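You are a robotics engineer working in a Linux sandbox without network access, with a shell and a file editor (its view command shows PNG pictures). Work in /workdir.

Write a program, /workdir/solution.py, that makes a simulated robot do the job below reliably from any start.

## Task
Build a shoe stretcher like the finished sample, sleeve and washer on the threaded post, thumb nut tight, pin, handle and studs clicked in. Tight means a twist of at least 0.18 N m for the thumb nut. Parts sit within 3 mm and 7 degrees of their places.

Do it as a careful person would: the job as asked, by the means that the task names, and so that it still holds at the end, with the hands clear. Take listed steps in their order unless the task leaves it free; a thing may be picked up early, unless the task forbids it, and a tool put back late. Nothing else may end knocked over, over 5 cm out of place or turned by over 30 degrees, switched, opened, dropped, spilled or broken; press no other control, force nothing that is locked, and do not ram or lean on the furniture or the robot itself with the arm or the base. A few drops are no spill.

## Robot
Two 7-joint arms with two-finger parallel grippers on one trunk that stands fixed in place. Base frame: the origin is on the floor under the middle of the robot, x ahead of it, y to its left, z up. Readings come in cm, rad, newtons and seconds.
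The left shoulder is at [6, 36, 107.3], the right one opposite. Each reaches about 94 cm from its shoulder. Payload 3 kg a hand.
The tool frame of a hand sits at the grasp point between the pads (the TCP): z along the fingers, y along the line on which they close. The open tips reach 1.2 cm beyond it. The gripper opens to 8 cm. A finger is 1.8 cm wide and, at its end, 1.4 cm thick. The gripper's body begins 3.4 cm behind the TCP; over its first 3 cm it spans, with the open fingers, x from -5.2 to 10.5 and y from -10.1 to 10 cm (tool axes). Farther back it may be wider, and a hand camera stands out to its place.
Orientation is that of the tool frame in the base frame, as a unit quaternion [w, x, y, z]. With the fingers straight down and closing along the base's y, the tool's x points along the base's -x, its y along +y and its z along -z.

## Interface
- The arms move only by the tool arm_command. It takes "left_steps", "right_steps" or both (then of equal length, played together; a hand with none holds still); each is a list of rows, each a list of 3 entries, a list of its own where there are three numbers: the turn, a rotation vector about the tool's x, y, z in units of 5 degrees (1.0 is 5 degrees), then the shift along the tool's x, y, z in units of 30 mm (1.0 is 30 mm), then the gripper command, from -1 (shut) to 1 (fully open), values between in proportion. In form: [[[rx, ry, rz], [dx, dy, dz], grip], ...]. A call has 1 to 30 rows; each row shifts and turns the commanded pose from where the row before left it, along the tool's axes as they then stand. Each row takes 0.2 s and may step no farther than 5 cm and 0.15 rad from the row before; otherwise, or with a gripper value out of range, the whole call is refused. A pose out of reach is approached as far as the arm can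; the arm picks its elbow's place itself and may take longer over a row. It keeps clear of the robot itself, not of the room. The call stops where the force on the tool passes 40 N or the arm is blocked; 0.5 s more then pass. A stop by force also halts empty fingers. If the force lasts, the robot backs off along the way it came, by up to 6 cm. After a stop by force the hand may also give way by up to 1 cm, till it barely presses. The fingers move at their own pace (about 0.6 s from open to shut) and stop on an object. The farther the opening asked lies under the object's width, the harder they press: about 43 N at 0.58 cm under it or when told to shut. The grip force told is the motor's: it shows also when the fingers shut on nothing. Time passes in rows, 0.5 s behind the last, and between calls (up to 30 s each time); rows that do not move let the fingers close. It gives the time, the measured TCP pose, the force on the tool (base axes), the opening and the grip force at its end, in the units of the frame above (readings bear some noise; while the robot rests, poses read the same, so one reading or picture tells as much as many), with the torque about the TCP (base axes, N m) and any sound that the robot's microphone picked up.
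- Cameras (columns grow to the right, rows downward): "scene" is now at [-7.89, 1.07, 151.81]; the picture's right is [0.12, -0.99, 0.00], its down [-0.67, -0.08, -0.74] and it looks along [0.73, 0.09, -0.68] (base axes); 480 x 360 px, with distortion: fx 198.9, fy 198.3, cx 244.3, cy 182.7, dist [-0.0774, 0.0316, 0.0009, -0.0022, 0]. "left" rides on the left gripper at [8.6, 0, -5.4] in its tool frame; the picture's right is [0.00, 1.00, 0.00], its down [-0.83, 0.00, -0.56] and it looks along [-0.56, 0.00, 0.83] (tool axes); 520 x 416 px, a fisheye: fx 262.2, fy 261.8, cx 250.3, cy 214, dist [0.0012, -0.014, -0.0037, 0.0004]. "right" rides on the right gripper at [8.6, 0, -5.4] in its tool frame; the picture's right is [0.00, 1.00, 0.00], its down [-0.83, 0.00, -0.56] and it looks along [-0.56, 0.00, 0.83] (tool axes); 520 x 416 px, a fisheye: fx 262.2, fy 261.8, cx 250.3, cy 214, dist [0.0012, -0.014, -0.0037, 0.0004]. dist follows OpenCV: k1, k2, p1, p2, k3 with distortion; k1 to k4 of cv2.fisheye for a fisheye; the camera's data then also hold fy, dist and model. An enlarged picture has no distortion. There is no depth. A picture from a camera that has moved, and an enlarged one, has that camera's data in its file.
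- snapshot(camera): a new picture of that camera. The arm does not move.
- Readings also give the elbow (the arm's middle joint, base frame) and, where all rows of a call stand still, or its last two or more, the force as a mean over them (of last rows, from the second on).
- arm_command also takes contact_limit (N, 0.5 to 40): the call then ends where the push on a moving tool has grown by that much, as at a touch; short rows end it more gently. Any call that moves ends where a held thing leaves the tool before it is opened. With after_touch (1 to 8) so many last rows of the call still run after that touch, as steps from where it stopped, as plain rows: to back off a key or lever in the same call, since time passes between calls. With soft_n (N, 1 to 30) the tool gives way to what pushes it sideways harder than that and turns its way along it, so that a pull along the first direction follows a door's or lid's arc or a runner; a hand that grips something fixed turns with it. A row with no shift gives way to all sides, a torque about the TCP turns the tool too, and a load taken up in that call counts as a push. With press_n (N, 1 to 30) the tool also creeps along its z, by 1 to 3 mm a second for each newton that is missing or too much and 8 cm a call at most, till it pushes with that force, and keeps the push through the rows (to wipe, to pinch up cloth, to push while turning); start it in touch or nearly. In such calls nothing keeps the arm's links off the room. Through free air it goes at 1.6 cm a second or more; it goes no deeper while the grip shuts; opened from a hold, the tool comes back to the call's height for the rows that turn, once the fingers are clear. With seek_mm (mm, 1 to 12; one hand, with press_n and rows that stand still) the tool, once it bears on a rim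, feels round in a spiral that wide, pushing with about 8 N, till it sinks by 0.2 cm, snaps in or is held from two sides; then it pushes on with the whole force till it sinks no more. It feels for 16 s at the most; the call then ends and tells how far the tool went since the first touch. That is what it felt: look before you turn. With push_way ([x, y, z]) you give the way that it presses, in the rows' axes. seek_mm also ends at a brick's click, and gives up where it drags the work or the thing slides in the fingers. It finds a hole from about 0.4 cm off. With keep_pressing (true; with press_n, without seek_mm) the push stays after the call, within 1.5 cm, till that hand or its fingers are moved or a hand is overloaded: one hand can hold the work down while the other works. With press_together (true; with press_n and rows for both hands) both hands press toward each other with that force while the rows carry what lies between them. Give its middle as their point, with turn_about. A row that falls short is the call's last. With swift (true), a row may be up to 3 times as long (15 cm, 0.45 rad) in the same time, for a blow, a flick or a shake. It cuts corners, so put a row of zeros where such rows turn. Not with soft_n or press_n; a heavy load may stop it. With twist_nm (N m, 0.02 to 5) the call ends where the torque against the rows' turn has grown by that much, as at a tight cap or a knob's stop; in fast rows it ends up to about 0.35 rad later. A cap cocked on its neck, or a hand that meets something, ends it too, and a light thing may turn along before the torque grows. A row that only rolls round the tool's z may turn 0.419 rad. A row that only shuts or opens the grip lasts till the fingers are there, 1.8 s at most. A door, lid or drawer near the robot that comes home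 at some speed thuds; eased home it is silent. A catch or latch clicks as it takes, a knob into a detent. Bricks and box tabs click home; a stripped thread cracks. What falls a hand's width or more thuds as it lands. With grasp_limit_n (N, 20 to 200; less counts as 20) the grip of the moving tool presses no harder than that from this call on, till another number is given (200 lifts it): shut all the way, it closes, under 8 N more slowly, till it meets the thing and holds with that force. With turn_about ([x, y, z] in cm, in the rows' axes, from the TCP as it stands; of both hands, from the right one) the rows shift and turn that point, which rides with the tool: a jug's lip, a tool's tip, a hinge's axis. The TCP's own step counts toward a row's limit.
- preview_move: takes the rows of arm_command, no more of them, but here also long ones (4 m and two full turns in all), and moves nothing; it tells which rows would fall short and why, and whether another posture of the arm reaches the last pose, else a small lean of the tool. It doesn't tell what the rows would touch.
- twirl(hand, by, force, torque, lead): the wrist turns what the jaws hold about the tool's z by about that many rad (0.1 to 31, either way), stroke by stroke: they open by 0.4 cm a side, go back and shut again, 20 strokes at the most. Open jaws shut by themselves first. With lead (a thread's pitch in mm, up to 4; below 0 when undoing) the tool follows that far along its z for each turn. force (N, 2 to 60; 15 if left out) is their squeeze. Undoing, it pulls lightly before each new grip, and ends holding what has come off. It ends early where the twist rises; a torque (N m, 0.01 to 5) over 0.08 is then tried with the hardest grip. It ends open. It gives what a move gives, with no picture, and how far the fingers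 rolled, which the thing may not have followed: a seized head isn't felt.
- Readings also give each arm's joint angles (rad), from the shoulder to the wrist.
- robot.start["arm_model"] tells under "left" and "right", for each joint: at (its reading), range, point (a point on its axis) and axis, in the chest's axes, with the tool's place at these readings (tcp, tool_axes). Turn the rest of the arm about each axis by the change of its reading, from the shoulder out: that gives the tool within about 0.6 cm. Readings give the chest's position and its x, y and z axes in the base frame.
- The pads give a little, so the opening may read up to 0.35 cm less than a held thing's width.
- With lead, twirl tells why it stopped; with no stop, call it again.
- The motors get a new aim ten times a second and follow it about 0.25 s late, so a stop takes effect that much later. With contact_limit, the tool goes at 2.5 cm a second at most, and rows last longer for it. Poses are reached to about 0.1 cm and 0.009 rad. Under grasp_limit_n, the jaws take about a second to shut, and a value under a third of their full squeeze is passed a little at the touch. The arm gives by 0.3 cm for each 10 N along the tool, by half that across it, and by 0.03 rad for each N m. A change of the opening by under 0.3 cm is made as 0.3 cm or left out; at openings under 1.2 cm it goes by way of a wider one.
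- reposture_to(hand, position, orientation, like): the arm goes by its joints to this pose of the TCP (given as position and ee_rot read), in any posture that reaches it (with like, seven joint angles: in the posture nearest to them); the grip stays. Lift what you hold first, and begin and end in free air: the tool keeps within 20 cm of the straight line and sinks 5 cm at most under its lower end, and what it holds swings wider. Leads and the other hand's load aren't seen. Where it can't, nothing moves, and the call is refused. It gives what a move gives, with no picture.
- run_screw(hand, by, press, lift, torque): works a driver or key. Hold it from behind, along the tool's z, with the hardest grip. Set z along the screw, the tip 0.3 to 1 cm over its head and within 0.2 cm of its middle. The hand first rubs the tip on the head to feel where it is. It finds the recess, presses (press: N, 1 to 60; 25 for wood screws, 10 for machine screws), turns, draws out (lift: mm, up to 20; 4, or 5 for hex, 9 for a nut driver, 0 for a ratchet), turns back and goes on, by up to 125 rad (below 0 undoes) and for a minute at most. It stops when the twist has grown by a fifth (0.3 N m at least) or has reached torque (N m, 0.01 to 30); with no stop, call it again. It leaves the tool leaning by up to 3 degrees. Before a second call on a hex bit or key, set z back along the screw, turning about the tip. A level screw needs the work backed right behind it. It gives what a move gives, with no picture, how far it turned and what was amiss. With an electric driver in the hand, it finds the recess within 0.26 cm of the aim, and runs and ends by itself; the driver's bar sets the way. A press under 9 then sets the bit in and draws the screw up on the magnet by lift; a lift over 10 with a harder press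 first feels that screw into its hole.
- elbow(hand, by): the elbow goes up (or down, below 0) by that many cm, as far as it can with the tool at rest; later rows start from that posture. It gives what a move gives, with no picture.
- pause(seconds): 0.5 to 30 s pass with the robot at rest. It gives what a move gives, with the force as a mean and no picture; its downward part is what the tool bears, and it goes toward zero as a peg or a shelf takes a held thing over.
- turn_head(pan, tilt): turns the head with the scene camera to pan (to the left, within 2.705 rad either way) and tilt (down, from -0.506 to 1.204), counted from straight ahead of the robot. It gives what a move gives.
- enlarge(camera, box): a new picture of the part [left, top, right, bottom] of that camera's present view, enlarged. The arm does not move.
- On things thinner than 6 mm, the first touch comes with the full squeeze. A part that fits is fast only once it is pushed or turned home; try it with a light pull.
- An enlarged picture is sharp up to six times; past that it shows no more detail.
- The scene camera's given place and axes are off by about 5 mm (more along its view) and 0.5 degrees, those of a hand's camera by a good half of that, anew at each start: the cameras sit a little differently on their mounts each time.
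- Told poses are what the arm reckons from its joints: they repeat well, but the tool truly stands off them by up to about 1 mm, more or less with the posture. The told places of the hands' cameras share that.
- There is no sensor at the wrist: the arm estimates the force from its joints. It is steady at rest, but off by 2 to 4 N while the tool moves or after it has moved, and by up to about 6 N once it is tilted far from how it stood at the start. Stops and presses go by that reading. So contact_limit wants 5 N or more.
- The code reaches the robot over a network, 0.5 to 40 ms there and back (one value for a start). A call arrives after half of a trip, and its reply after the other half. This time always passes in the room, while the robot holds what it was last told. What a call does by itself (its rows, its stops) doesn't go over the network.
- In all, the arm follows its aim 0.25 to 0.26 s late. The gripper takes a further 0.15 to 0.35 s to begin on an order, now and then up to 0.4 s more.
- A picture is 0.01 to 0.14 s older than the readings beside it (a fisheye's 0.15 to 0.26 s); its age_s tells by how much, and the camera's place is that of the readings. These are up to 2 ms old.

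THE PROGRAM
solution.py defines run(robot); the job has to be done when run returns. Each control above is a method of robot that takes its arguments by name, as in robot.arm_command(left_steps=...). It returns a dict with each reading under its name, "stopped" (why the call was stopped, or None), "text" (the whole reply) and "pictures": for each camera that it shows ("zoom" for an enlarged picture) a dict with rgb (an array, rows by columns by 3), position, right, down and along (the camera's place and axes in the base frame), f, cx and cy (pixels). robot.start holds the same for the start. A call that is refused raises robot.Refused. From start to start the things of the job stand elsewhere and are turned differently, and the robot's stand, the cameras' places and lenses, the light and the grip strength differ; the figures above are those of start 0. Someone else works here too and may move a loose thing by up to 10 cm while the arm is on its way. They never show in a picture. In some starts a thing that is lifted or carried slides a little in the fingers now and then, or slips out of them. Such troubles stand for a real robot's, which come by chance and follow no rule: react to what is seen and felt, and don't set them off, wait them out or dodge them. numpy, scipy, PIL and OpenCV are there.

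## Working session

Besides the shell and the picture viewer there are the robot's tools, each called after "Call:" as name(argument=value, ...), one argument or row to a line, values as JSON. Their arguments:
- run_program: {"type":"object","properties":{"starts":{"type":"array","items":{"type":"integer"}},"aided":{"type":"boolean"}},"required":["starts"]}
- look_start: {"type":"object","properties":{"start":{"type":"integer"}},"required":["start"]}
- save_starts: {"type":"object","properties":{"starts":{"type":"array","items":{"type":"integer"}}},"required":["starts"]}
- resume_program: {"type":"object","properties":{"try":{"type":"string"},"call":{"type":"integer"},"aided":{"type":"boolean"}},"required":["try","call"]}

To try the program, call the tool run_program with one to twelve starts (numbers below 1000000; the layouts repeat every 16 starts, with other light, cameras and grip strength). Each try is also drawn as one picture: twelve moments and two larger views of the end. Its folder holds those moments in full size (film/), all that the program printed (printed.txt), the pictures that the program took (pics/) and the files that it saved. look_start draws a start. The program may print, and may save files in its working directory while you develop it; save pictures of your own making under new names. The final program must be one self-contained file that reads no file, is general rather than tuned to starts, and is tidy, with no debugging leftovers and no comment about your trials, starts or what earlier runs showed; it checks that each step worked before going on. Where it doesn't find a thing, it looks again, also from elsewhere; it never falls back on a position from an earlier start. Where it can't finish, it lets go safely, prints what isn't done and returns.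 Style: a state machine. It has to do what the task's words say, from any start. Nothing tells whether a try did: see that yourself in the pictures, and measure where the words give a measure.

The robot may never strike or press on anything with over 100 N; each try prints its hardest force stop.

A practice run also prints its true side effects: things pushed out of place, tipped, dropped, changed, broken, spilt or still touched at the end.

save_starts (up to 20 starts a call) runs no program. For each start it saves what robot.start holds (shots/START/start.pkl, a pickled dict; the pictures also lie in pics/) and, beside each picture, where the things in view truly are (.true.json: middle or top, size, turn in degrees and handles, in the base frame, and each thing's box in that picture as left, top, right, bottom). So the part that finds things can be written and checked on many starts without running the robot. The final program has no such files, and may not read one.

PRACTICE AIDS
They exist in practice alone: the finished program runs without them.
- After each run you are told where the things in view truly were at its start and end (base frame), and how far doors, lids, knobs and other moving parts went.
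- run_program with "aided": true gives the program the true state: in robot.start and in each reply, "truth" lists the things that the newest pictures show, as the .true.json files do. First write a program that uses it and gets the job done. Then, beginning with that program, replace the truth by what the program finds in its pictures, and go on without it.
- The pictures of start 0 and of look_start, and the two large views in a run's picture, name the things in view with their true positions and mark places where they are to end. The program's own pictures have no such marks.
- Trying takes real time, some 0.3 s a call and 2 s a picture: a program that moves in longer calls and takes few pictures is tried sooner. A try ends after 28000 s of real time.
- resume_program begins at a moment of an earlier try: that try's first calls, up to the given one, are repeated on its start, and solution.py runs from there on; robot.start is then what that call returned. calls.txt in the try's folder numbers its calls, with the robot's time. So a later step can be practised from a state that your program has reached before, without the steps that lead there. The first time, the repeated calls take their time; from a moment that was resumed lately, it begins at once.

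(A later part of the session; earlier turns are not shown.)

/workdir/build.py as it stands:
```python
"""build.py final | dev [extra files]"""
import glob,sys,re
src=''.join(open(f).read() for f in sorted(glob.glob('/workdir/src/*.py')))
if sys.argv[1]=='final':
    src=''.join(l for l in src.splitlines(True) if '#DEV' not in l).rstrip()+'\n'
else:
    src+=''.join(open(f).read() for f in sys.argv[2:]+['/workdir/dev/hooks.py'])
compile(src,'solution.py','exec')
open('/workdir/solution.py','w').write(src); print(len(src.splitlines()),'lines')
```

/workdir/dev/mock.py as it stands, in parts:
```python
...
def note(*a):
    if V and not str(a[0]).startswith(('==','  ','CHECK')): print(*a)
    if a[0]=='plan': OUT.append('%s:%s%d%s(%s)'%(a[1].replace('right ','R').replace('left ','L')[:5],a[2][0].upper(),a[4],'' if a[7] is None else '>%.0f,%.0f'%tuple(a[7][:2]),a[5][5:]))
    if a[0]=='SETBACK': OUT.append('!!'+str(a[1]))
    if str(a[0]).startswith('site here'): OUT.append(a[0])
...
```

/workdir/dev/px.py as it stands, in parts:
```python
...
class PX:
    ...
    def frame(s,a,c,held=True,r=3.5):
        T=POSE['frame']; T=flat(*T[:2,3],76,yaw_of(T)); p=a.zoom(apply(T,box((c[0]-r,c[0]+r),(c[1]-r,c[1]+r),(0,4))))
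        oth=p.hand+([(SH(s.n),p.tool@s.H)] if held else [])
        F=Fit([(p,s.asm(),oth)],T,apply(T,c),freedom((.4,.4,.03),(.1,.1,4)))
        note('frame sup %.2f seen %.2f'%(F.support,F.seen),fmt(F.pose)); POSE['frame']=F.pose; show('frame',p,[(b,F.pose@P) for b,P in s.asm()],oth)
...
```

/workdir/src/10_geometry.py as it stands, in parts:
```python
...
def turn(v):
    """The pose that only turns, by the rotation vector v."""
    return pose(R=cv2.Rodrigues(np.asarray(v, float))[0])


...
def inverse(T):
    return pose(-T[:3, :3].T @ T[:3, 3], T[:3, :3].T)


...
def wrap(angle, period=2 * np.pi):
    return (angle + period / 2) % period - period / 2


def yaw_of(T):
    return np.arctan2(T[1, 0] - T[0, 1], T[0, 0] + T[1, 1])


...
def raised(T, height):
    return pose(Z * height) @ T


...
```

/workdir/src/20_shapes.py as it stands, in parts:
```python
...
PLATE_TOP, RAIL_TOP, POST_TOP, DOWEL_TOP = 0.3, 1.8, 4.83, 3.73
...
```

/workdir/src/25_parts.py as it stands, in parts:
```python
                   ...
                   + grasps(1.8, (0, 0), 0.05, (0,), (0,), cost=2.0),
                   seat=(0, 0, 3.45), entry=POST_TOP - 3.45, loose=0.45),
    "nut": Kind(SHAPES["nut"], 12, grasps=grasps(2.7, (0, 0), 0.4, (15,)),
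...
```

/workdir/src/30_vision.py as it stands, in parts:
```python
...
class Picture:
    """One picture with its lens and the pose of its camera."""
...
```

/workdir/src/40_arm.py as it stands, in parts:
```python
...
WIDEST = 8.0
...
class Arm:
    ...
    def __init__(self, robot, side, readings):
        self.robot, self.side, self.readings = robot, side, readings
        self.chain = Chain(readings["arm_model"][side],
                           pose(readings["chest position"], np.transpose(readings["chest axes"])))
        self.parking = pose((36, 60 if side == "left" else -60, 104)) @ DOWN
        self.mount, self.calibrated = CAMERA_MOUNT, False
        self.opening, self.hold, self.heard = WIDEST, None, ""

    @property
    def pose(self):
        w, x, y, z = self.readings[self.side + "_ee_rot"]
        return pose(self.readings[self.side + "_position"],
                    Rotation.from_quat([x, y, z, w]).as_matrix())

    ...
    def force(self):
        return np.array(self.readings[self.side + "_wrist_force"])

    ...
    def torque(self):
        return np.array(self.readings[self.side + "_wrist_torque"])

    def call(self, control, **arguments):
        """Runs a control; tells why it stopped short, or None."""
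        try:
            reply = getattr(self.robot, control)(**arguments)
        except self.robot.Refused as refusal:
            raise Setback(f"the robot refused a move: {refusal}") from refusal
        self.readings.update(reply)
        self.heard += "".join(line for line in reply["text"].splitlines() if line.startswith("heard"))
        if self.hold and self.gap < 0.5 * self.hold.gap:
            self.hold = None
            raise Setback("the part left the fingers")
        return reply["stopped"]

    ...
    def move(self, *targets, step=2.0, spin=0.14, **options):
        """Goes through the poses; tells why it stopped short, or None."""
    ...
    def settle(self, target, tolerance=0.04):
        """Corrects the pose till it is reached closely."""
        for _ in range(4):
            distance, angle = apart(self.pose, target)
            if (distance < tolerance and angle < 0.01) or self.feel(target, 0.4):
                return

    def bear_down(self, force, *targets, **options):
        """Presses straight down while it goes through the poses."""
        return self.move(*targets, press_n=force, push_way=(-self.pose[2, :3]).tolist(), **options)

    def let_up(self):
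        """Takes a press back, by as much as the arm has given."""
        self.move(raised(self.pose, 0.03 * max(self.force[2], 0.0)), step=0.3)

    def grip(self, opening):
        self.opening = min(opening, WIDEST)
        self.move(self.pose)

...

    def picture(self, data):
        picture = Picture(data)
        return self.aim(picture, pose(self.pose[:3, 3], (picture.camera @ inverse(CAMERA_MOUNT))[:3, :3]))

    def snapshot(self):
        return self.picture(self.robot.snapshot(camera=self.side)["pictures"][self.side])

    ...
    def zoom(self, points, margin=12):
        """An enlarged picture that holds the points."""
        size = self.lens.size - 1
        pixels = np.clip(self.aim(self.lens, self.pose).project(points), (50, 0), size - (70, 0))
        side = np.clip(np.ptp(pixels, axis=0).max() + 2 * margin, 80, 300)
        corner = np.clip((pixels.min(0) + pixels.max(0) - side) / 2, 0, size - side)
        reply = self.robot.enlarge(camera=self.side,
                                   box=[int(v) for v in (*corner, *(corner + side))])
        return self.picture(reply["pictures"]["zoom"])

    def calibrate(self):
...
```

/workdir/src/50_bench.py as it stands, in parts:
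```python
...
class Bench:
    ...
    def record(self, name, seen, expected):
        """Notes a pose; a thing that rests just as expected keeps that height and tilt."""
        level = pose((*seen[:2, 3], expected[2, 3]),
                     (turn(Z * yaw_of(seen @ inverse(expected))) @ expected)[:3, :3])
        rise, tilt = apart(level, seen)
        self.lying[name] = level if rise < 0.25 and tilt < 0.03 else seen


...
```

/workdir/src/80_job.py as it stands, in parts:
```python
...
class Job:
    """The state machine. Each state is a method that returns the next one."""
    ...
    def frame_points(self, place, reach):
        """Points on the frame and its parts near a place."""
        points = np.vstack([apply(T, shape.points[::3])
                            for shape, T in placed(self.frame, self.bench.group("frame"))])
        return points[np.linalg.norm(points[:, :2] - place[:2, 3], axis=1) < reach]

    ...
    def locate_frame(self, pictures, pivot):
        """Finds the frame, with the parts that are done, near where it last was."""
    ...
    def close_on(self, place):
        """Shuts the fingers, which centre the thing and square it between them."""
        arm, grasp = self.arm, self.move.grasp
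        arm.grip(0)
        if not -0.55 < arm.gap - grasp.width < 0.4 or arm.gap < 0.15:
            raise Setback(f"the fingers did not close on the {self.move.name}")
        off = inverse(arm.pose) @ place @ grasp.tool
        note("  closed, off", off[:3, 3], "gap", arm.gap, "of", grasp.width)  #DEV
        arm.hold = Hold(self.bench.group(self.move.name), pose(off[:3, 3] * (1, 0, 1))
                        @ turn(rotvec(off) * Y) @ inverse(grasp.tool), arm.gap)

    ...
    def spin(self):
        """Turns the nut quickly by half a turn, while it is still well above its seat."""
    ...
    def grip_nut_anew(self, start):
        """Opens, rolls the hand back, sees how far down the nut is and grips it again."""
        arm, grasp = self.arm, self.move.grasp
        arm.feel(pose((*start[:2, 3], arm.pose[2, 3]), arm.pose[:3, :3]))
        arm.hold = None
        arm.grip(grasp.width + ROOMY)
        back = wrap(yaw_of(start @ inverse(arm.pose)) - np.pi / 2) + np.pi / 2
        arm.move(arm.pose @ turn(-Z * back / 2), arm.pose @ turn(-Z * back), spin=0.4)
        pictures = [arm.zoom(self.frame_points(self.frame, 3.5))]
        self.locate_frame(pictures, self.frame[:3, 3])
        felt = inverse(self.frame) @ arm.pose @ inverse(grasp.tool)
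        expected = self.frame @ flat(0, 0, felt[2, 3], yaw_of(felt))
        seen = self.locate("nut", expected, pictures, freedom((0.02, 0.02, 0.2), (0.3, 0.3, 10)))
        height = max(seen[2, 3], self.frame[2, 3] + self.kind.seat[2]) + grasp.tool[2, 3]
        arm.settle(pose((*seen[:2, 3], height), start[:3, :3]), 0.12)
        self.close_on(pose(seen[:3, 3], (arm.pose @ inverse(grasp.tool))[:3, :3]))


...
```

```bash
cd /workdir && grep -v "==\|found" runs/020_start5/notes.txt | cut -c1-150 | grep -B12 -A3 "did not close" ; echo; grep -v "==\|found" runs/020_start7/notes.txt | cut -c1-150 | grep -B8 -A32 "left the fingers"
```

```text
[217 237s]   in hand sup 0.92 seen 0.77 moved [ 0.01  0.   -0.01] [ 0.  0. -0.] gap 1.73
[242 255s] plan bridge left grasp 2 cost 2.5 to None
[249 268s]   see bridge sup 0.55 seen 0.56 [ 36.69 -10.61  76.68] moved [-0.34  0.06 -0.27] [ 0.3 -0.4  0.8]
[252 273s]   closed, off [0.03 0.07 0.01] gap 5.32 of 5.4
[253 273s]     wide fit 0.92 > 0.44
[253 273s]   in hand sup 0.92 seen 0.74 moved [-0.15 -0.01 -0.48] [1.6 0.3 1.3] gap 5.32
[258 279s]   frame sup 0.43 seen 0.56 [44.81 16.22 75.73] moved [-0.03  0.38 -0.27] [-0.2  0.1  0.4]
[258 279s] SETBACK the frame is not where it was
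[261 285s]   in hand sup 0.93 seen 0.83 moved [-0.01  0.    0.  ] [-0.   0.1 -0. ] gap 5.32
[266 291s]   > stopped in row 10 (left hand): touch
[285 301s] plan bridge left grasp 2 cost 2.5 to None
[290 312s]   see bridge sup 0.54 seen 0.54 [ 36.66 -11.01  76.75] moved [-0.16 -0.42  0.07] [-0.8 -0.2 -0.4]
[293 322s] SETBACK the fingers did not close on the bridge
[401 389s] real 641 s, cpu 81 s

[6 3s] calibrate left 0.96 [ 8.92  0.12 -5.69]
[12 6s] calibrate right 0.96 [ 8.61  0.16 -4.98]
[84 49s] site here 20.0
[84 49s] plan sleeve left grasp 0 cost 0.0 to None
[89 74s]   see sleeve sup 0.60 seen 1.00 [70.41  0.74 75.9 ] moved [ 0.07 -0.06 -0.1 ] [ 0.3  0.2 -0. ]
[95 82s]   closed, off [-0.04 -0.02  0.03] gap 1.32 of 1.4
[96 82s]   in hand sup 1.00 seen 0.66 moved [ 0.03 -0.   -0.07] [ 0.2 -0.3  0. ] gap 1.32
[98 85s]   > stopped in row 5 (left hand): the held thing left the tool
[98 85s] SETBACK the part left the fingers
[146 94s] plan sleeve left grasp 0 cost 0.1 to None
[151 118s]   see sleeve sup 0.80 seen 1.00 [74.21  0.67 75.82] moved [-0.01  0.   -0.18] [0.  0.4 0. ]
[153 122s]   closed, off [-0.04 -0.   -0.04] gap 1.26 of 1.4
[154 122s]   in hand sup 1.00 seen 0.63 moved [-0.04  0.01 -0.14] [-0.1 -0.1  0. ] gap 1.26
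[159 126s]   frame sup 0.60 seen 0.58 [77.51  9.96 75.82] moved [ 0.16  0.   -0.18] [ 0.1 -0.2  0. ]
[160 126s]   in hand sup 1.00 seen 0.63 moved [ 0.02  0.   -0.02] [-0.  -0.1  0. ] gap 1.26
[163 130s]   aligned [0.04 0.02 4.75] depth 0.00
[165 137s]   down [ 0.07 -0.01  0.14] [-2.   1.2  5.4]
[168 140s]   frame sup 0.88 seen 0.61 [77.3   9.6  75.89] moved [-0.21 -0.35  0.07] [0.1 0.5 0.4]
[168 140s]   see sleeve sup 0.88 seen 0.89 [77.32  9.6  76.3 ] moved [ 0.02 -0.01  0.11] [-0.1 -0.   0. ]
[168 140s] CHECK sleeve left 0.11 askew 0.3 True
[168 140s] plan right toe left grasp 0 cost 0.2 to None
[172 144s]   see right toe sup 0.60 seen 1.00 [73.96 20.84 75.75] moved [ 0.4   0.1  -0.25] [-0.4 -0.8 -0. ]
[175 150s]   closed, off [ 0.02 -0.04  0.02] gap 2.76 of 2.9
[176 150s]   in hand sup 0.96 seen 0.94 moved [-0.1  -0.01 -0.21] [1.  0.2 0. ] gap 2.76
[182 155s]   frame sup 0.75 seen 0.41 [77.35  9.71 75.83] moved [ 0.05  0.11 -0.17] [-0.2  0.3  0.1]
[183 155s]   in hand sup 0.95 seen 0.94 moved [ 0.01  0.   -0.01] [0.1 0.1 0. ] gap 2.76
[187 160s]   aligned [-0.05  0.03  3.65] depth 0.00
[188 165s]   down [0.05 0.04 0.14] [-1.9  1.   3.3]
[191 168s]   frame sup 0.66 seen 0.50 [77.32  9.59 75.86] moved [-0.03 -0.12  0.02] [-0.2  0.1 -0.2]
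[191 168s]   see right toe sup 0.99 seen 0.98 [77.4   9.75 76.34] moved [0.08 0.16 0.19] [ 0.4 -0.4 -0.1]
[191 168s] CHECK right toe left 0.19 askew 0.5 True
[191 168s] plan left toe left grasp 12 cost 2.7 to None
[195 172s]   see left toe sup 0.68 seen 1.00 [64.05 18.01 76.02] moved [ 0.29 -0.03  0.02] [ 0.2  0.  -0.1]
[198 177s]   closed, off [ 0.01 -0.03  0.1 ] gap 1.86 of 2.1
[199 177s]   in hand sup 0.96 seen 0.90 moved [ 0.03 -0.02 -0.04] [-1.4 -0.  -0.6] gap 1.86
[204 181s]   frame sup 0.67 seen 0.48 [77.49  9.57 76.  ] moved [ 0.18 -0.02  0.  ] [ 0.1 -0.1 -0.5]
[205 181s]   in hand sup 0.93 seen 0.91 moved [-0.02  0.04 -0.01] [-1.2 -0.1  0.4] gap 1.86
[209 186s]   aligned [-0.03  0.02  3.74] depth 0.00
[210 192s]   down [ 0.05  0.06 -0.03] [0.  0.7 2.9]
[213 194s]   frame sup 0.76 seen 0.64 [77.56  9.74 75.99] moved [ 0.07  0.17 -0.01] [-0.1  0.   0.5]
[213 194s]   see left toe sup 0.95 seen 0.98 [77.55  9.71 76.24] moved [-0.01 -0.03 -0.06] [ 0.2  0.6 -0.7]
```

```bash
cd /workdir && grep -v "==" runs/020_start4/notes.txt | cut -c1-150 | awk '/^\[590/{p=1} p' | head -70
```

```text
[590 701s]   aligned [0.03 0.05 3.1 ] depth 0.00
[591 705s]   > stopped in row 17 (right hand): touch
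[591 705s]   down [0.03 0.06 1.05] [-1.4  0.9  1.7]
[592 707s]   > heard: snap
[592 707s]   pressed 16 0.04 [ 0.3  0.1 10.1]
[596 710s]   frame sup 0.73 seen 0.36 [69.9  -4.94 75.84] moved [ 0.2  -0.07  0.  ] [ 0.   0.4 -0.9]
[596 710s]   see pin sup 0.78 seen 0.55 [ 68.14 -17.28  79.81] moved [-0.05  0.04 -0.03] [-0.5 -0.1  0. ]
[596 710s] CHECK pin left -0.03 askew 0.5 True
[596 710s] plan handle right grasp 12 cost 6.7 to [ 66.23 -37.48  76.8 ]
[600 722s]   see handle sup 0.82 seen 0.88 [ 65.06 -34.08  76.64] moved [-0.04 -0.02 -0.  ] [-0.2  5.9 -1.6]
[603 727s]   closed, off [-0.03  0.02 -0.08] gap 1.46 of 1.6
[604 727s]   in hand sup 0.97 seen 0.54 moved [ 0.02  0.   -0.05] [-0.2  0.4  0.1] gap 1.46
[608 737s]   in hand sup 0.94 seen 0.54 moved [ 0.01  0.   -0.01] [-0.4  0.   0. ] gap 1.46
[613 745s]   see handle sup 0.93 seen 1.00 [ 66.26 -37.52  76.71] moved [ 0.03 -0.04 -0.09] [0.1 0.2 0.1]
[613 745s] plan handle right grasp 7 cost 6.1 to None
[617 750s]   see handle sup 0.73 seen 1.00 [ 66.3  -37.37  76.58] moved [ 0.04  0.15 -0.22] [ 0.8 -0.2 -0.1]
[619 754s]   closed, off [-0.07 -0.03  0.05] gap 6.32 of 6.4
[620 754s]   in hand sup 1.00 seen 0.73 moved [-0.01  0.   -0.1 ] [-0.2 -0.1 -0.3] gap 6.32
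[625 763s]   frame sup 0.59 seen 0.23 [70.1  -4.89 76.13] moved [0.2  0.05 0.13] [-0.  -0.2 -0.2]
[626 763s]   in hand sup 1.00 seen 0.73 moved [ 0.03 -0.   -0.01] [-0.1 -0.  -0. ] gap 6.32
[629 767s]   aligned [0.01 0.02 1.47] depth 0.00
[630 770s]   down [ 0.06 -0.03 -0.  ] [-0.7  0.   0.7]
[632 772s] plan handle right grasp 0 cost 0.2 to None
[637 777s]   frame sup 0.54 seen 0.15 [69.62 -4.85 75.55] moved [-0.49  0.05 -0.45] [-0.2 -0.1  0.8]
[637 777s]   see handle sup 0.66 seen 0.98 [ 67.4  -22.21  80.8 ] moved [-0.19  0.11 -0.  ] [-4.   3.   0.2]
[640 782s]   closed, off [-0.07  0.01 -0.01] gap 1.46 of 1.6
[641 782s]   in hand sup 0.97 seen 0.71 moved [-0.11  0.    0.  ] [1.4 0.  0. ] gap 1.46
[645 786s]   aligned [-0.04  0.03  0.4 ] depth 0.00
[646 787s]   down [0.01 0.06 0.15] [-0.2  0.8  7.7]
[647 790s]   pressed 16 0.10 [-2.1  0.5 15.7]
[648 792s]   > heard: snap
[648 792s]   pressed 25 -0.16 [-3.5 -1.  24.3]
[652 796s]   frame sup 0.57 seen 0.24 [69.71 -4.63 75.89] moved [0.09 0.22 0.33] [0.9 0.4 0.4]
[652 796s]   see handle sup 0.99 seen 1.00 [ 67.5  -22.18  80.64] moved [-0.1  -0.03  0.17] [ 0.1 -0.4 -0.6]
[652 796s] CHECK handle left 0.17 askew 0.7 True
[652 796s] plan right stud right grasp 0 cost 0.1 to None
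[657 802s]   see right stud sup 0.89 seen 0.57 [56.93  2.03 77.93] moved [ 0.01  0.04 -0.27] [-0.  0.  0.]
[659 806s]   closed, off [0.08 0.04 0.05] gap 1.7 of 1.8
[660 806s]   in hand sup 0.95 seen 0.29 moved [-0.19  0.   -0.06] [1.1 0.2 0. ] gap 1.7
[665 811s]   frame sup 0.44 seen 0.51 [69.78 -4.73 75.9 ] moved [ 0.07 -0.1  -0.1 ] [-0.  -0.2  0.6]
[665 811s] SETBACK the frame is not where it was
[669 816s]   in hand sup 1.00 seen 0.67 moved [ 0.1  -0.01 -0.05] [0.3 0.1 0. ] gap 1.7
[680 830s]   found sample 0.81 [81.15 14.2  76.13] 0
[682 830s]   found peg block 0.91 [58.62 -5.   75.88] -81
[683 830s]   found frame 0.97 [69.64 -4.71 75.93] -7
[684 830s]   found rest block 1.00 [ 56.21 -26.41  75.9 ] 71
[685 830s]   found right stud 1.00 [57.63  1.76 77.94] 69
[686 830s]   found left stud 1.00 [57.03  6.42 78.19] -81
[686 830s] site here 50.5
[686 830s] site [69.27  2.1 ] -8 63.2
[686 830s] site [68.29 -3.9 ] -8 62.2
[686 830s] site [66.28  0.1 ] 0 62.4
[686 830s] site [66.27  6.1 ] 0 62.4
[686 830s] site [65.29 -5.91] 8 62.7
[686 830s] site [63.27  6.09] 8 62.7
[686 830s] site [71.28 -1.89] -8 62.1
[686 830s] site [62.25 12.09] 8 62.8
[686 830s] site [69.26  8.1 ] -8 62.2
[686 830s] site [65.25 12.09] 0 62.5
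[686 830s] SETBACK there is no way to put the right stud on
[692 837s]   found sample 0.98 [81.07 14.41 76.21] 0
[694 837s]   found peg block 0.91 [58.58 -5.   75.94] -81
[696 837s]   found frame 0.89 [69.68 -4.75 75.95] -7
[697 837s]   found rest block 0.99 [ 56.22 -26.4   75.92] 71
[698 837s]   found right stud 1.00 [57.55  1.72 77.94] 69
[698 837s]   found left stud 1.00 [57.04  6.41 78.2 ] -81
[698 837s] site here 50.5
[698 837s] site [69.16  2.35] -8 63.2
[698 837s] site [66.15 -1.64] 0 62.4
[698 837s] site [69.15 -3.65] -8 62.2
```

View /workdir/runs/020_start4/film.png

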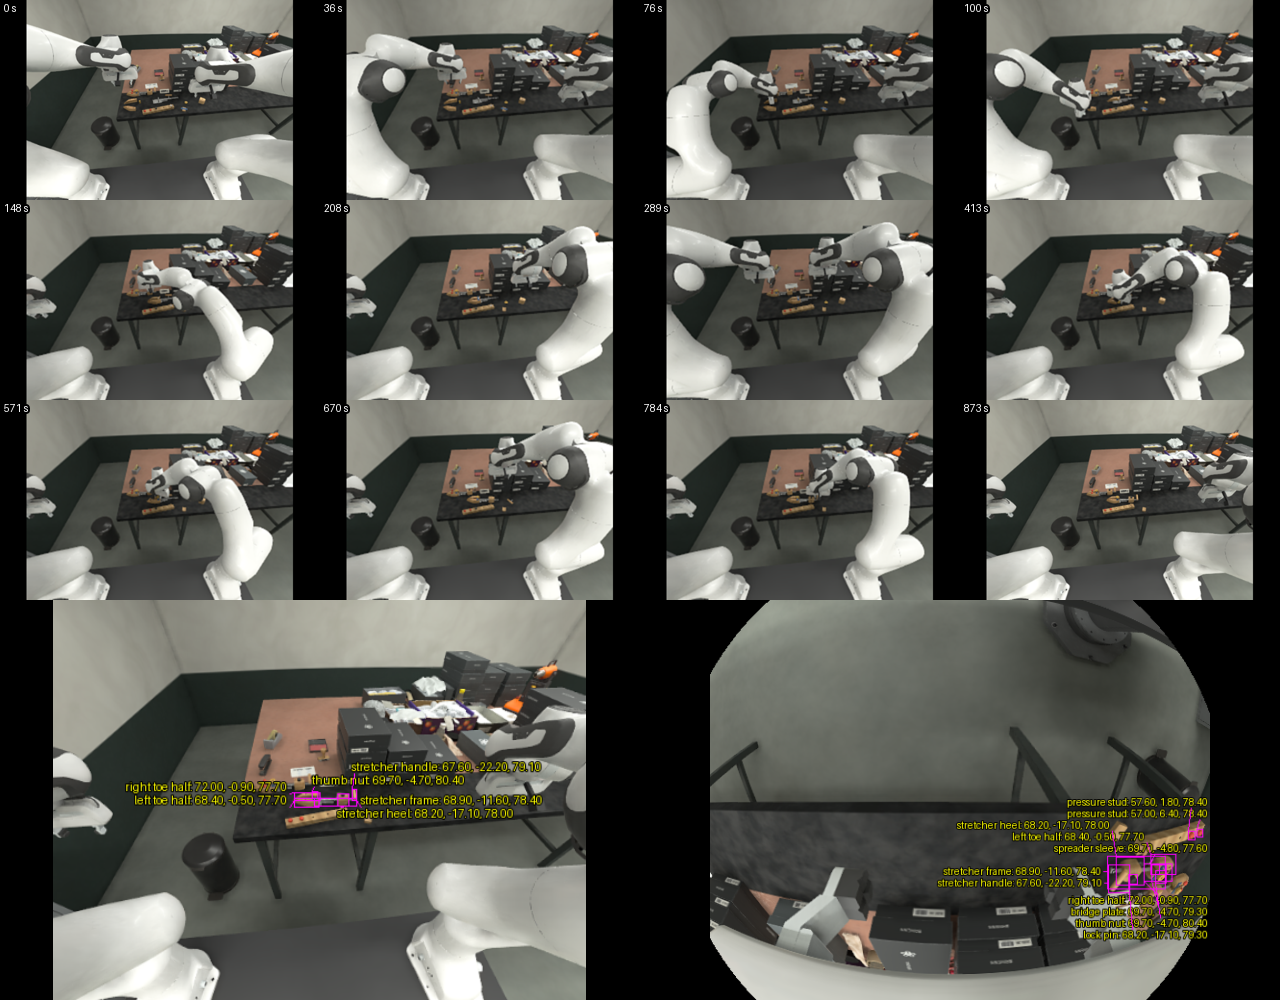

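```bash
cd /workdir && python3 - <<'E'
import re
def sub(f,a,b,n=1):
    s=open(f).read(); assert s.count(a)>=1,(f,a); open(f,'w').write(s.replace(a,b) if n==0 else s.replace(a,b,n))
A='src/40_arm.py'
sub(A,'''        self.opening, self.hold, self.heard = WIDEST, None, ""
''','''        self.opening, self.hold, self.heard, self.still = WIDEST, None, "", True
''')
sub(A,'''        self.readings.update(reply)
''','''        self.readings.update(reply)
        self.still = control == "pause"
''')
sub(A,'''    def picture(self, data):
        picture = Picture(data)
''','''    def picture(self, control, **arguments):
        """Takes a picture; it is older than the readings, so the arm has to be at rest."""
        if not self.still:
            self.call("pause", seconds=0.5)
        pictures = getattr(self.robot, control)(camera=self.side, **arguments)["pictures"]
        picture = Picture(pictures["zoom" if control == "enlarge" else self.side])
''')
sub(A,'''self.picture(self.robot.snapshot(camera=self.side)["pictures"][self.side])''','''self.picture("snapshot")''')
sub(A,'''        reply = self.robot.enlarge(camera=self.side,
                                   box=[int(v) for v in (*corner, *(corner + side))])
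        return self.picture(reply["pictures"]["zoom"])
''','''        return self.picture("enlarge", box=[int(v) for v in (*corner, *(corner + side))])
''')
sub('src/50_bench.py','rise < 0.25 and tilt < 0.03','rise < 0.4 and tilt < 0.04')
sub('src/25_parts.py','entry=POST_TOP - 3.45, loose=0.45','entry=POST_TOP - 3.45, loose=0.6')
J='src/80_job.py'
sub(J,'''        arm.move(arm.pose @ turn(-Z * back / 2), arm.pose @ turn(-Z * back), spin=0.4)
''','''        felt = inverse(self.frame) @ arm.pose @ inverse(grasp.tool)
        arm.move(raised(arm.pose, 0.5))
        arm.move(arm.pose @ turn(-Z * back / 2), arm.pose @ turn(-Z * back), spin=0.4)
''')
sub(J,'''        felt = inverse(self.frame) @ arm.pose @ inverse(grasp.tool)
        expected = self.frame @ flat''','''        expected = self.frame @ flat''')
sub(J,'"gap", arm.gap, "of", grasp.width)','"gap", arm.gap, "of", grasp.width, arm.readings[arm.side + "_finger_force"])')
E
cat > dev/x_nut.py <<'E'
def _tighten(self):
    arm, start = self.arm, self.arm.pose
    tr=lambda:[(t['centre'][2],t['yaw']) for t in (arm.robot.truth['thumb nut'],arm.robot.truth['stretcher frame'])]
    n=0
    while self.way_left>0.14 and n<20:
        n+=1; note('  nut left %.2f'%self.way_left,tr())
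        self.spin(); arm.let_up(); self.grip_nut_anew(start)
    presses=[14,18,22]; k=0
    for i in range(40):
        P=presses[0]; yaw=yaw_of(self.frame); z0=arm.pose[2,3]
        arm.bear_down(P,*[arm.pose]*3)
        arm.bear_down(P,arm.pose@turn(Z*np.radians(30)),spin=0.1)
        a=arm.torque[2]; F=arm.force[2]; z1=arm.pose[2,3]; g=arm.gap
        arm.call('pause',seconds=0.5); a2=arm.torque[2]; F2=arm.force[2]
        arm.let_up(); b=arm.torque[2]
        hold=arm.hold; arm.hold=None; arm.grip(4.1); c=arm.torque[2]
        self.locate_frame([arm.zoom(self.frame_points(self.frame, 7.0))], self.frame[:3, 3]); c2=arm.torque[2]
        d=np.degrees(wrap(yaw_of(self.frame)-yaw))
        note('STROKE P%d F %.0f/%.0f dz %.2f gap %.2f tq %.2f %.2f | %.2f | %.2f %.2f => %.2f frame %.1f'%(P,F,F2,z1-z0,g,a,a2,b,c,c2,a-c2,d),tr())
        if d<-2.5:
            presses.pop(0)
            if not presses: break
        k+=1
        if k==6: k=0; self.grip_nut_anew(start)
        else:
            arm.settle(pose((*self.frame[:2,3],z0),arm.pose[:3,:3]),0.12); arm.grip(0); arm.hold=hold
    self.nut_tight=True
    return self.release
_tighten.__name__='tighten'; Job.tighten=_tighten
E
python3 build.py dev dev/x_nut.py
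```

```text
2120 lines
```

Call:
run_program(
  starts=[1,5,7,8],
  aided=true,
)

```text
start 1: the program ran to its end; ended at 1038 s after 857 calls; force stops 2, the hardest at 40 N; side effects: none; picture: runs/021_start1/film.png
truly, at the start (base frame, cm): stretcher frame middle [71.3, -7.8, 78.4], turned -6.0 degrees; spreader sleeve middle [63.2, 5.6, 77.3], turned 151.0 degrees; left toe half middle [69.7, 13.2, 77.4], turned 7.0 degrees; right toe half middle [78.1, 16.5, 77.4], turned -11.0 degrees; bridge plate middle [68.1, -34.7, 77.4], turned -99.0 degrees; washer middle [62.6, -23.4, 79.0], turned -88.0 degrees; stretcher heel middle [78.2, -45.6, 78.0], turned -160.0 degrees; thumb nut middle [68.1, -45.7, 76.7], turned -159.0 degrees; lock pin middle [62.2, -10.2, 78.0], turned -88.0 degrees; stretcher handle middle [78.6, -21.5, 76.7], turned 5.0 degrees; pressure stud middle [61.9, -0.7, 78.4], turned -88.0 degrees; pressure stud middle [62.0, -5.4, 78.4], turned -88.0 degrees; peg block middle [62.3, -12.2, 77.4], turned -88.0 degrees; finished sample stretcher middle [86.0, 5.0, 78.8], turned 0.0 degrees; rest block middle [68.1, -34.7, 76.6], turned -99.0 degrees
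truly, at the end (base frame, cm): stretcher frame middle [71.8, -3.1, 78.4], turned -6.0 degrees; spreader sleeve middle [72.6, 3.8, 77.6], turned 174.0 degrees; left toe half middle [71.2, 8.1, 77.7], turned -6.0 degrees; right toe half middle [74.8, 7.7, 77.7], turned -6.0 degrees; bridge plate middle [72.6, 3.8, 79.3], turned 174.0 degrees; stretcher heel middle [71.3, -8.6, 78.0], turned -6.0 degrees; thumb nut middle [72.5, 3.8, 80.4], turned -109.0 degrees; lock pin middle [71.3, -8.6, 79.3], turned -99.0 degrees; stretcher handle middle [70.7, -13.7, 79.1], turned 173.0 degrees; pressure stud middle [71.3, 8.2, 79.2], turned 111.0 degrees; pressure stud middle [74.7, 7.8, 79.2], turned -100.0 degrees
truly, parts that move: stapler arm turns from 0 (shut) to 9 (open) degrees: -0 at the start, -0 to -0 on the way, -0 at the end
present: the part left the fingers
present: the right hand did not get where it should
The shoe stretcher is built.
[857 1038s] real 1440 s, cpu 110 s

start 5: the program ran to its end; ended at 771 s after 700 calls; force stops 4, the hardest at 44 N; side effects: none; picture: runs/021_start5/film.png
truly, at the start (base frame, cm): stretcher frame middle [44.6, 9.3, 78.4], turned -3.0 degrees; spreader sleeve middle [53.8, 22.5, 77.3], turned -74.0 degrees; left toe half middle [41.9, 33.8, 77.4], turned -19.0 degrees; right toe half middle [52.6, 32.1, 77.4], turned -13.0 degrees; bridge plate middle [36.9, -10.4, 77.4], turned -105.0 degrees; washer middle [36.1, -3.5, 79.0], turned -94.0 degrees; stretcher heel middle [41.5, -28.0, 78.0], turned 22.0 degrees; thumb nut middle [43.0, -17.5, 76.7], turned 50.0 degrees; lock pin middle [37.1, 9.7, 78.0], turned -94.0 degrees; stretcher handle middle [50.6, -11.5, 76.7], turned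 1.0 degrees; pressure stud middle [37.8, 19.1, 78.4], turned -94.0 degrees; pressure stud middle [37.4, 14.4, 78.4], turned -94.0 degrees; rest block middle [36.9, -10.4, 76.6], turned -105.0 degrees; shoe box lid middle [75.1, -14.9, 99.8], turned -90.0 degrees; empty size 38 shoe box middle [75.1, -14.9, 98.3], turned -90.0 degrees; finished sample stretcher middle [61.0, 25.0, 78.8], turned 0.0 degrees
truly, at the end (base frame, cm): stretcher frame middle [41.2, 10.4, 78.4], turned -37.0 degrees; spreader sleeve middle [45.3, 15.9, 77.6], turned -88.0 degrees; left toe half middle [46.2, 20.3, 77.7], turned -37.0 degrees; right toe half middle [49.1, 18.1, 77.7], turned -35.0 degrees; bridge plate middle [45.3, 15.9, 79.3], turned -38.0 degrees; stretcher heel middle [35.6, -31.3, 78.0], turned 23.0 degrees; thumb nut middle [45.3, 15.9, 80.4], turned -9.0 degrees; lock pin middle [35.3, 11.0, 78.0], turned -97.0 degrees; stretcher handle middle [50.6, -11.5, 76.7], turned 1.0 degrees; pressure stud middle [38.9, 19.8, 78.4], turned -110.0 degrees; pressure stud middle [37.2, 15.2, 78.4], turned -111.0 degrees; leather pump box lid middle [75.0, -55.1, 82.9], turned -93.0 degrees
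truly, parts that move: stapler arm turns from 0 (shut) to 9 (open) degrees: -0 at the start, -0 to -0 on the way, -0 at the end
choose: there is no way to put the heel on
present: the right hand did not get where it should
present: the right hand did not get where it should
fetch: the heel is not where it was expected
present: the right hand did not get where it should
present: the right hand did not get where it should
Not done: heel, pin, handle, right stud, left stud
[700 771s] real 1112 s, cpu 90 s

start 7: the program ran to its end; ended at 777 s after 724 calls; force stops 0; side effects: none; picture: runs/021_start7/film.png
truly, at the start (base frame, cm): stretcher frame middle [76.9, 3.0, 78.4], turned -4.0 degrees; spreader sleeve middle [70.4, 0.8, 77.3], turned -152.0 degrees; left toe half middle [62.9, 22.4, 77.4], turned -12.0 degrees; right toe half middle [75.9, 24.7, 77.4], turned -4.0 degrees; bridge plate middle [69.7, -15.0, 77.4], turned -72.0 degrees; washer middle [63.2, -13.2, 79.0], turned -90.0 degrees; stretcher heel middle [72.2, -25.8, 78.0], turned -42.0 degrees; thumb nut middle [71.3, -34.7, 76.7], turned -31.0 degrees; lock pin middle [63.2, 0.0, 78.0], turned -90.0 degrees; stretcher handle middle [68.7, -8.0, 76.7], turned 92.0 degrees; pressure stud middle [63.2, 9.5, 78.4], turned -90.0 degrees; pressure stud middle [63.2, 4.8, 78.4], turned -90.0 degrees; rest block middle [69.7, -15.0, 76.6], turned -72.0 degrees; peg block middle [63.2, -2.0, 77.4], turned -90.0 degrees; finished sample stretcher middle [86.0, 15.0, 78.8], turned 0.0 degrees; shoe box lid middle [100.1, -24.9, 99.8], turned -90.0 degrees
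truly, at the end (base frame, cm): stretcher frame middle [76.2, 5.8, 78.4], turned 25.0 degrees; left toe half middle [69.8, 15.0, 77.7], turned 25.0 degrees; right toe half middle [73.2, 16.5, 77.7], turned 25.0 degrees; bridge plate middle [73.2, 12.0, 79.3], turned 25.0 degrees; stretcher heel middle [72.2, -25.8, 78.0], turned -42.0 degrees; thumb nut middle [73.2, 12.1, 80.4], turned -55.0 degrees; lock pin middle [63.2, 0.0, 78.0], turned -90.0 degrees; stretcher handle middle [66.4, 22.0, 76.7], turned 0.0 degrees; pressure stud middle [63.2, 9.5, 78.4], turned -90.0 degrees; pressure stud middle [63.2, 4.8, 78.4], turned -90.0 degrees
truly, parts that move: stapler arm turns from 0 (shut) to 9 (open) degrees: -0 at the start, -0 to -0 on the way, -0 at the end
present: the part left the fingers
tighten: the frame is not where it was
survey: not found: frame
survey: not found: frame
survey: not found: frame
survey: not found: frame
survey: not found: frame
survey: not found: frame
survey: not found: frame
Not done: nut, heel, pin, handle, right stud, left stud
[724 777s] real 1316 s, cpu 145 s

start 8: the program ran to its end; ended at 779 s after 705 calls; force stops 0; side effects: none; picture: runs/021_start8/film.png
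truly, at the start (base frame, cm): stretcher frame middle [79.0, -4.4, 78.4], turned 10.0 degrees; spreader sleeve middle [80.0, -22.4, 77.3], turned 38.0 degrees; left toe half middle [70.4, 20.0, 77.4], turned -28.0 degrees; right toe half middle [81.2, 20.7, 77.4], turned 16.0 degrees; bridge plate middle [68.8, -31.4, 77.4], turned -68.0 degrees; washer middle [69.3, -15.0, 79.0], turned -94.0 degrees; stretcher heel middle [79.0, -41.4, 78.0], turned -56.0 degrees; thumb nut middle [72.2, -44.0, 76.7], turned -111.0 degrees; lock pin middle [70.2, -1.9, 78.0], turned -94.0 degrees; stretcher handle middle [79.2, -29.2, 76.7], turned 178.0 degrees; pressure stud middle [70.9, 7.6, 78.4], turned -94.0 degrees; pressure stud middle [70.6, 2.9, 78.4], turned -94.0 degrees; rest block middle [68.8, -31.4, 76.6], turned -68.0 degrees; peg block middle [70.1, -3.9, 77.4], turned -94.0 degrees
truly, at the end (base frame, cm): stretcher frame middle [75.0, -3.4, 78.4], turned -39.0 degrees; spreader sleeve middle [79.4, 2.0, 77.6], turned 31.0 degrees; left toe half middle [80.5, 6.3, 77.7], turned -38.0 degrees; right toe half middle [83.3, 4.0, 77.7], turned -39.0 degrees; bridge plate middle [79.3, 2.0, 79.3], turned 140.0 degrees; stretcher heel middle [79.0, -41.4, 78.0], turned -56.0 degrees; thumb nut middle [79.4, 2.0, 80.4], turned 19.0 degrees; lock pin middle [67.4, -1.1, 78.0], turned -115.0 degrees; stretcher handle middle [79.2, -29.2, 76.7], turned 178.0 degrees; pressure stud middle [69.2, 8.1, 78.4], turned -101.0 degrees; pressure stud middle [68.3, 3.5, 78.4], turned -99.0 degrees
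truly, parts that move: stapler arm turns from 0 (shut) to 9 (open) degrees: -0 at the start, -0 to -0 on the way, -0 at the end
tighten: the frame is not where it was
survey: not found: frame
survey: not found: frame
survey: not found: frame
survey: not found: frame
survey: not found: frame
survey: not found: frame
survey: not found: frame
survey: not found: frame
survey: not found: frame
Not done: nut, heel, pin, handle, right stud, left stud
[705 779s] real 1245 s, cpu 142 s
```

```bash
cd /workdir; for s in 1 5 7 8; do echo "--- $s"; grep "closed" runs/021_start$s/notes.txt | head -1 | cut -c1-100; grep "STROKE\|nut left" runs/021_start$s/notes.txt | cut -d']' -f2- | sed 's/STROKE //; s/  nut left/L/' | awk '/^ L/{printf "%s",$0; next} {print}' | cut -c1-520 | awk 'NR==1{print; next} {a[NR]=$0} END{for(i=(NR-9>2?NR-9:2);i<=NR;i++)print a[i]; print NR" strokes"}'; done
```

```text
--- 1
[60 50s]   closed, off [ 0.03 -0.07  0.01] gap 1.26 of 1.4 34.9
 L 0.60 [(81.0, -7.0), (78.4, -7.0)] L 0.56 [(80.9, 180.0), (78.4, -6.0)] L 0.52 [(80.9, 0.0), (78.4, -7.0)] L 0.47 [(80.8, -179.0), (78.4, -7.0)] L 0.44 [(80.8, 1.0), (78.4, -8.0)] L 0.38 [(80.7, -179.0), (78.4, -7.0)] L 0.32 [(80.7, 1.0), (78.4, -7.0)] L 0.27 [(80.6, -179.0), (78.4, -7.0)] L 0.22 [(80.6, 1.0), (78.4, -7.0)] L 0.18 [(80.5, -180.0), (78.4, -7.0)] L 0.15 [(80.5, 105.0), (78.4, -8.0)] P14 F 14/14 dz -0.20 gap 2.52 tq -0.09 -0.09 | -0.06 | -0.08 -0.06 => -0.03 frame -0.2 [(80.5, -120.0), (78.4, -9.0)]
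 P14 F 14/14 dz -0.04 gap 2.73 tq -0.11 -0.11 | -0.07 | -0.07 -0.06 => -0.05 frame -0.5 [(80.4, 85.0), (78.4, -5.0)]
 P14 F 14/14 dz -0.02 gap 2.71 tq -0.15 -0.16 | -0.15 | -0.15 -0.14 => -0.01 frame -0.3 [(80.4, 56.0), (78.4, -5.0)]
 P14 F 13/13 dz -0.05 gap 2.71 tq -0.17 -0.17 | -0.18 | -0.18 -0.19 => 0.02 frame -0.6 [(80.4, 26.0), (78.4, -6.0)]
 P14 F 14/13 dz -0.01 gap 2.71 tq 0.06 0.05 | 0.02 | 0.00 0.00 => 0.06 frame -0.1 [(80.4, -4.0), (78.4, -6.0)]
 P14 F 13/13 dz -0.02 gap 2.71 tq 0.02 -0.01 | -0.07 | -0.06 -0.05 => 0.07 frame -0.8 [(80.4, -34.0), (78.4, -7.0)]
 P14 F 14/14 dz 0.00 gap 2.71 tq 0.04 -0.02 | -0.06 | -0.09 -0.10 => 0.14 frame -2.7 [(80.4, -64.0), (78.4, -10.0)]
 P18 F 16/17 dz -0.18 gap 2.54 tq 0.23 0.14 | 0.10 | -0.02 -0.01 => 0.24 frame -1.7 [(80.4, -75.0), (78.4, -8.0)]
 P18 F 17/17 dz -0.04 gap 2.54 tq 0.27 0.15 | 0.06 | 0.05 0.03 => 0.24 frame -13.6 [(80.4, -104.0), (78.4, -21.0)]
 P22 F 24/24 dz -0.05 gap 2.54 tq 0.13 0.05 | -0.05 | -0.16 -0.17 => 0.30 frame -7.9 [(80.4, -133.0), (78.4, -29.0)]
 CHECK nut left -0.02 askew 0.2 True
16 strokes
--- 5
[65 54s]   closed, off [-0.03 -0.1   0.01] gap 1.24 of 1.4 37.4
 plan nut left grasp 0 cost 1.5 to None
 P14 F 14/14 dz -0.02 gap 2.54 tq -0.05 -0.06 | -0.07 | -0.06 -0.05 => 0.00 frame -0.2 [(80.4, -131.0), (78.4, -9.0)]
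 P14 F 12/11 dz -0.03 gap 2.54 tq -0.10 -0.11 | -0.10 | -0.11 -0.11 => 0.01 frame 0.5 [(80.4, -161.0), (78.4, -9.0)]
 P14 F 14/14 dz -0.03 gap 2.54 tq -0.05 -0.04 | -0.05 | -0.03 -0.03 => -0.02 frame -0.5 [(80.4, 169.0), (78.4, -9.0)]
 P14 F 14/13 dz -0.04 gap 2.54 tq -0.05 -0.04 | -0.04 | -0.04 -0.05 => 0.00 frame -0.0 [(80.4, 139.0), (78.4, -10.0)]
 P14 F 15/15 dz -0.02 gap 2.54 tq -0.07 -0.07 | -0.14 | -0.15 -0.16 => 0.09 frame -1.6 [(80.4, 109.0), (78.4, -11.0)]
 P14 F 14/14 dz -0.06 gap 2.54 tq 0.11 0.05 | 0.00 | -0.05 -0.04 => 0.15 frame -1.8 [(80.4, 79.0), (78.4, -13.0)]
 P14 F 16/16 dz -0.04 gap 2.54 tq 0.15 0.05 | 0.01 | -0.02 -0.03 => 0.18 frame -2.6 [(80.4, 50.0), (78.4, -15.0)]
 P18 F 18/18 dz -0.03 gap 2.54 tq 0.24 0.10 | -0.07 | -0.04 -0.04 => 0.28 frame -3.4 [(80.4, 20.0), (78.4, -19.0)]
 P22 F 21/21 dz -0.08 gap 2.54 tq 0.20 0.04 | -0.13 | -0.16 -0.15 => 0.35 frame -17.7 [(80.4, -10.0), (78.4, -37.0)]
 CHECK nut left 0.03 askew 0.3 True
13 strokes
--- 7
[70 58s]   closed, off [ 0.   -0.01  0.01] gap 1.32 of 1.4 34.6
 plan nut left grasp 0 cost 0.6 to None
 P14 F 14/14 dz 0.01 gap 2.55 tq 0.01 0.00 | -0.04 | -0.02 -0.02 => 0.03 frame -0.1 [(80.5, 146.0), (78.4, -12.0)]
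 P14 F 14/14 dz -0.03 gap 2.55 tq 0.00 -0.02 | -0.01 | -0.01 -0.02 => 0.02 frame -0.0 [(80.5, 116.0), (78.4, -12.0)]
 P14 F 15/15 dz -0.02 gap 2.52 tq 0.03 0.02 | 0.01 | 0.01 0.02 => 0.01 frame -0.4 [(80.4, 86.0), (78.4, -12.0)]
 P14 F 15/15 dz -0.01 gap 2.52 tq -0.09 -0.11 | -0.08 | -0.09 -0.09 => 0.00 frame -0.3 [(80.4, 56.0), (78.4, -12.0)]
 P14 F 14/14 dz -0.04 gap 2.70 tq -0.01 -0.02 | -0.02 | -0.01 -0.02 => 0.01 frame -0.1 [(80.4, 53.0), (78.4, -7.0)]
 P14 F 13/13 dz -0.11 gap 2.70 tq -0.02 -0.03 | -0.06 | -0.01 -0.01 => -0.01 frame 0.1 [(80.4, 26.0), (78.4, -7.0)]
 P14 F 14/14 dz -0.01 gap 2.67 tq -0.02 -0.04 | -0.05 | 0.03 0.03 => -0.05 frame -1.3 [(80.4, -3.0), (78.4, -8.0)]
 P14 F 15/14 dz -0.01 gap 2.67 tq -0.02 -0.01 | 0.02 | 0.01 0.01 => -0.03 frame -0.7 [(80.4, -32.0), (78.4, -9.0)]
 P14 F 14/14 dz -0.01 gap 2.67 tq 0.01 0.00 | 0.01 | 0.03 0.04 => -0.03 frame -1.4 [(80.4, -62.0), (78.4, -10.0)]
 P14 F 12/13 dz -0.02 gap 2.67 tq 0.11 0.12 | 0.09 | 0.12 0.13 => -0.02 frame -1.0 [(80.4, -91.0), (78.4, -10.0)]
14 strokes
--- 8
[59 56s]   closed, off [ 0.05 -0.   -0.06] gap 1.3 of 1.4 39.7
 plan nut left grasp 0 cost 0.6 to None
 P14 F 15/14 dz -0.02 gap 2.53 tq -0.17 -0.16 | -0.11 | -0.12 -0.11 => -0.06 frame -0.3 [(80.4, -73.0), (78.4, 8.0)]
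 P14 F 14/13 dz -0.03 gap 2.53 tq 0.01 0.04 | 0.03 | 0.02 0.03 => -0.02 frame 0.7 [(80.4, -103.0), (78.4, 8.0)]
 P14 F 15/14 dz -0.02 gap 2.53 tq -0.01 -0.01 | 0.00 | 0.00 0.01 => -0.02 frame -1.0 [(80.4, -133.0), (78.4, 7.0)]
 P14 F 14/14 dz -0.02 gap 2.53 tq 0.05 0.05 | 0.13 | 0.11 0.10 => -0.05 frame -0.6 [(80.4, -163.0), (78.4, 7.0)]
 P14 F 13/13 dz -0.02 gap 2.53 tq 0.00 -0.02 | 0.01 | -0.01 -0.03 => 0.03 frame -1.8 [(80.4, 167.0), (78.4, 6.0)]
 P14 F 14/14 dz -0.02 gap 2.53 tq 0.01 -0.02 | -0.18 | -0.17 -0.20 => 0.21 frame -1.2 [(80.4, 138.0), (78.4, 6.0)]
 P14 F 14/14 dz -0.01 gap 2.53 tq -0.19 -0.22 | -0.05 | -0.17 -0.18 => -0.01 frame -1.8 [(80.4, 108.0), (78.4, 4.0)]
 P14 F 15/15 dz 0.00 gap 2.53 tq 0.23 0.12 | -0.04 | -0.06 -0.07 => 0.30 frame -6.2 [(80.4, 78.0), (78.4, -2.0)]
 P18 F 20/20 dz -0.05 gap 2.54 tq 0.30 0.18 | 0.12 | 0.11 0.11 => 0.19 frame -9.9 [(80.4, 48.0), (78.4, -12.0)]
 P22 F 0/0 dz 0.00 gap 2.54 tq 0.12 0.14 | 0.03 | -0.19 -0.17 => 0.29 frame -0.7 [(80.4, 48.0), (78.4, -13.0)]
12 strokes
```

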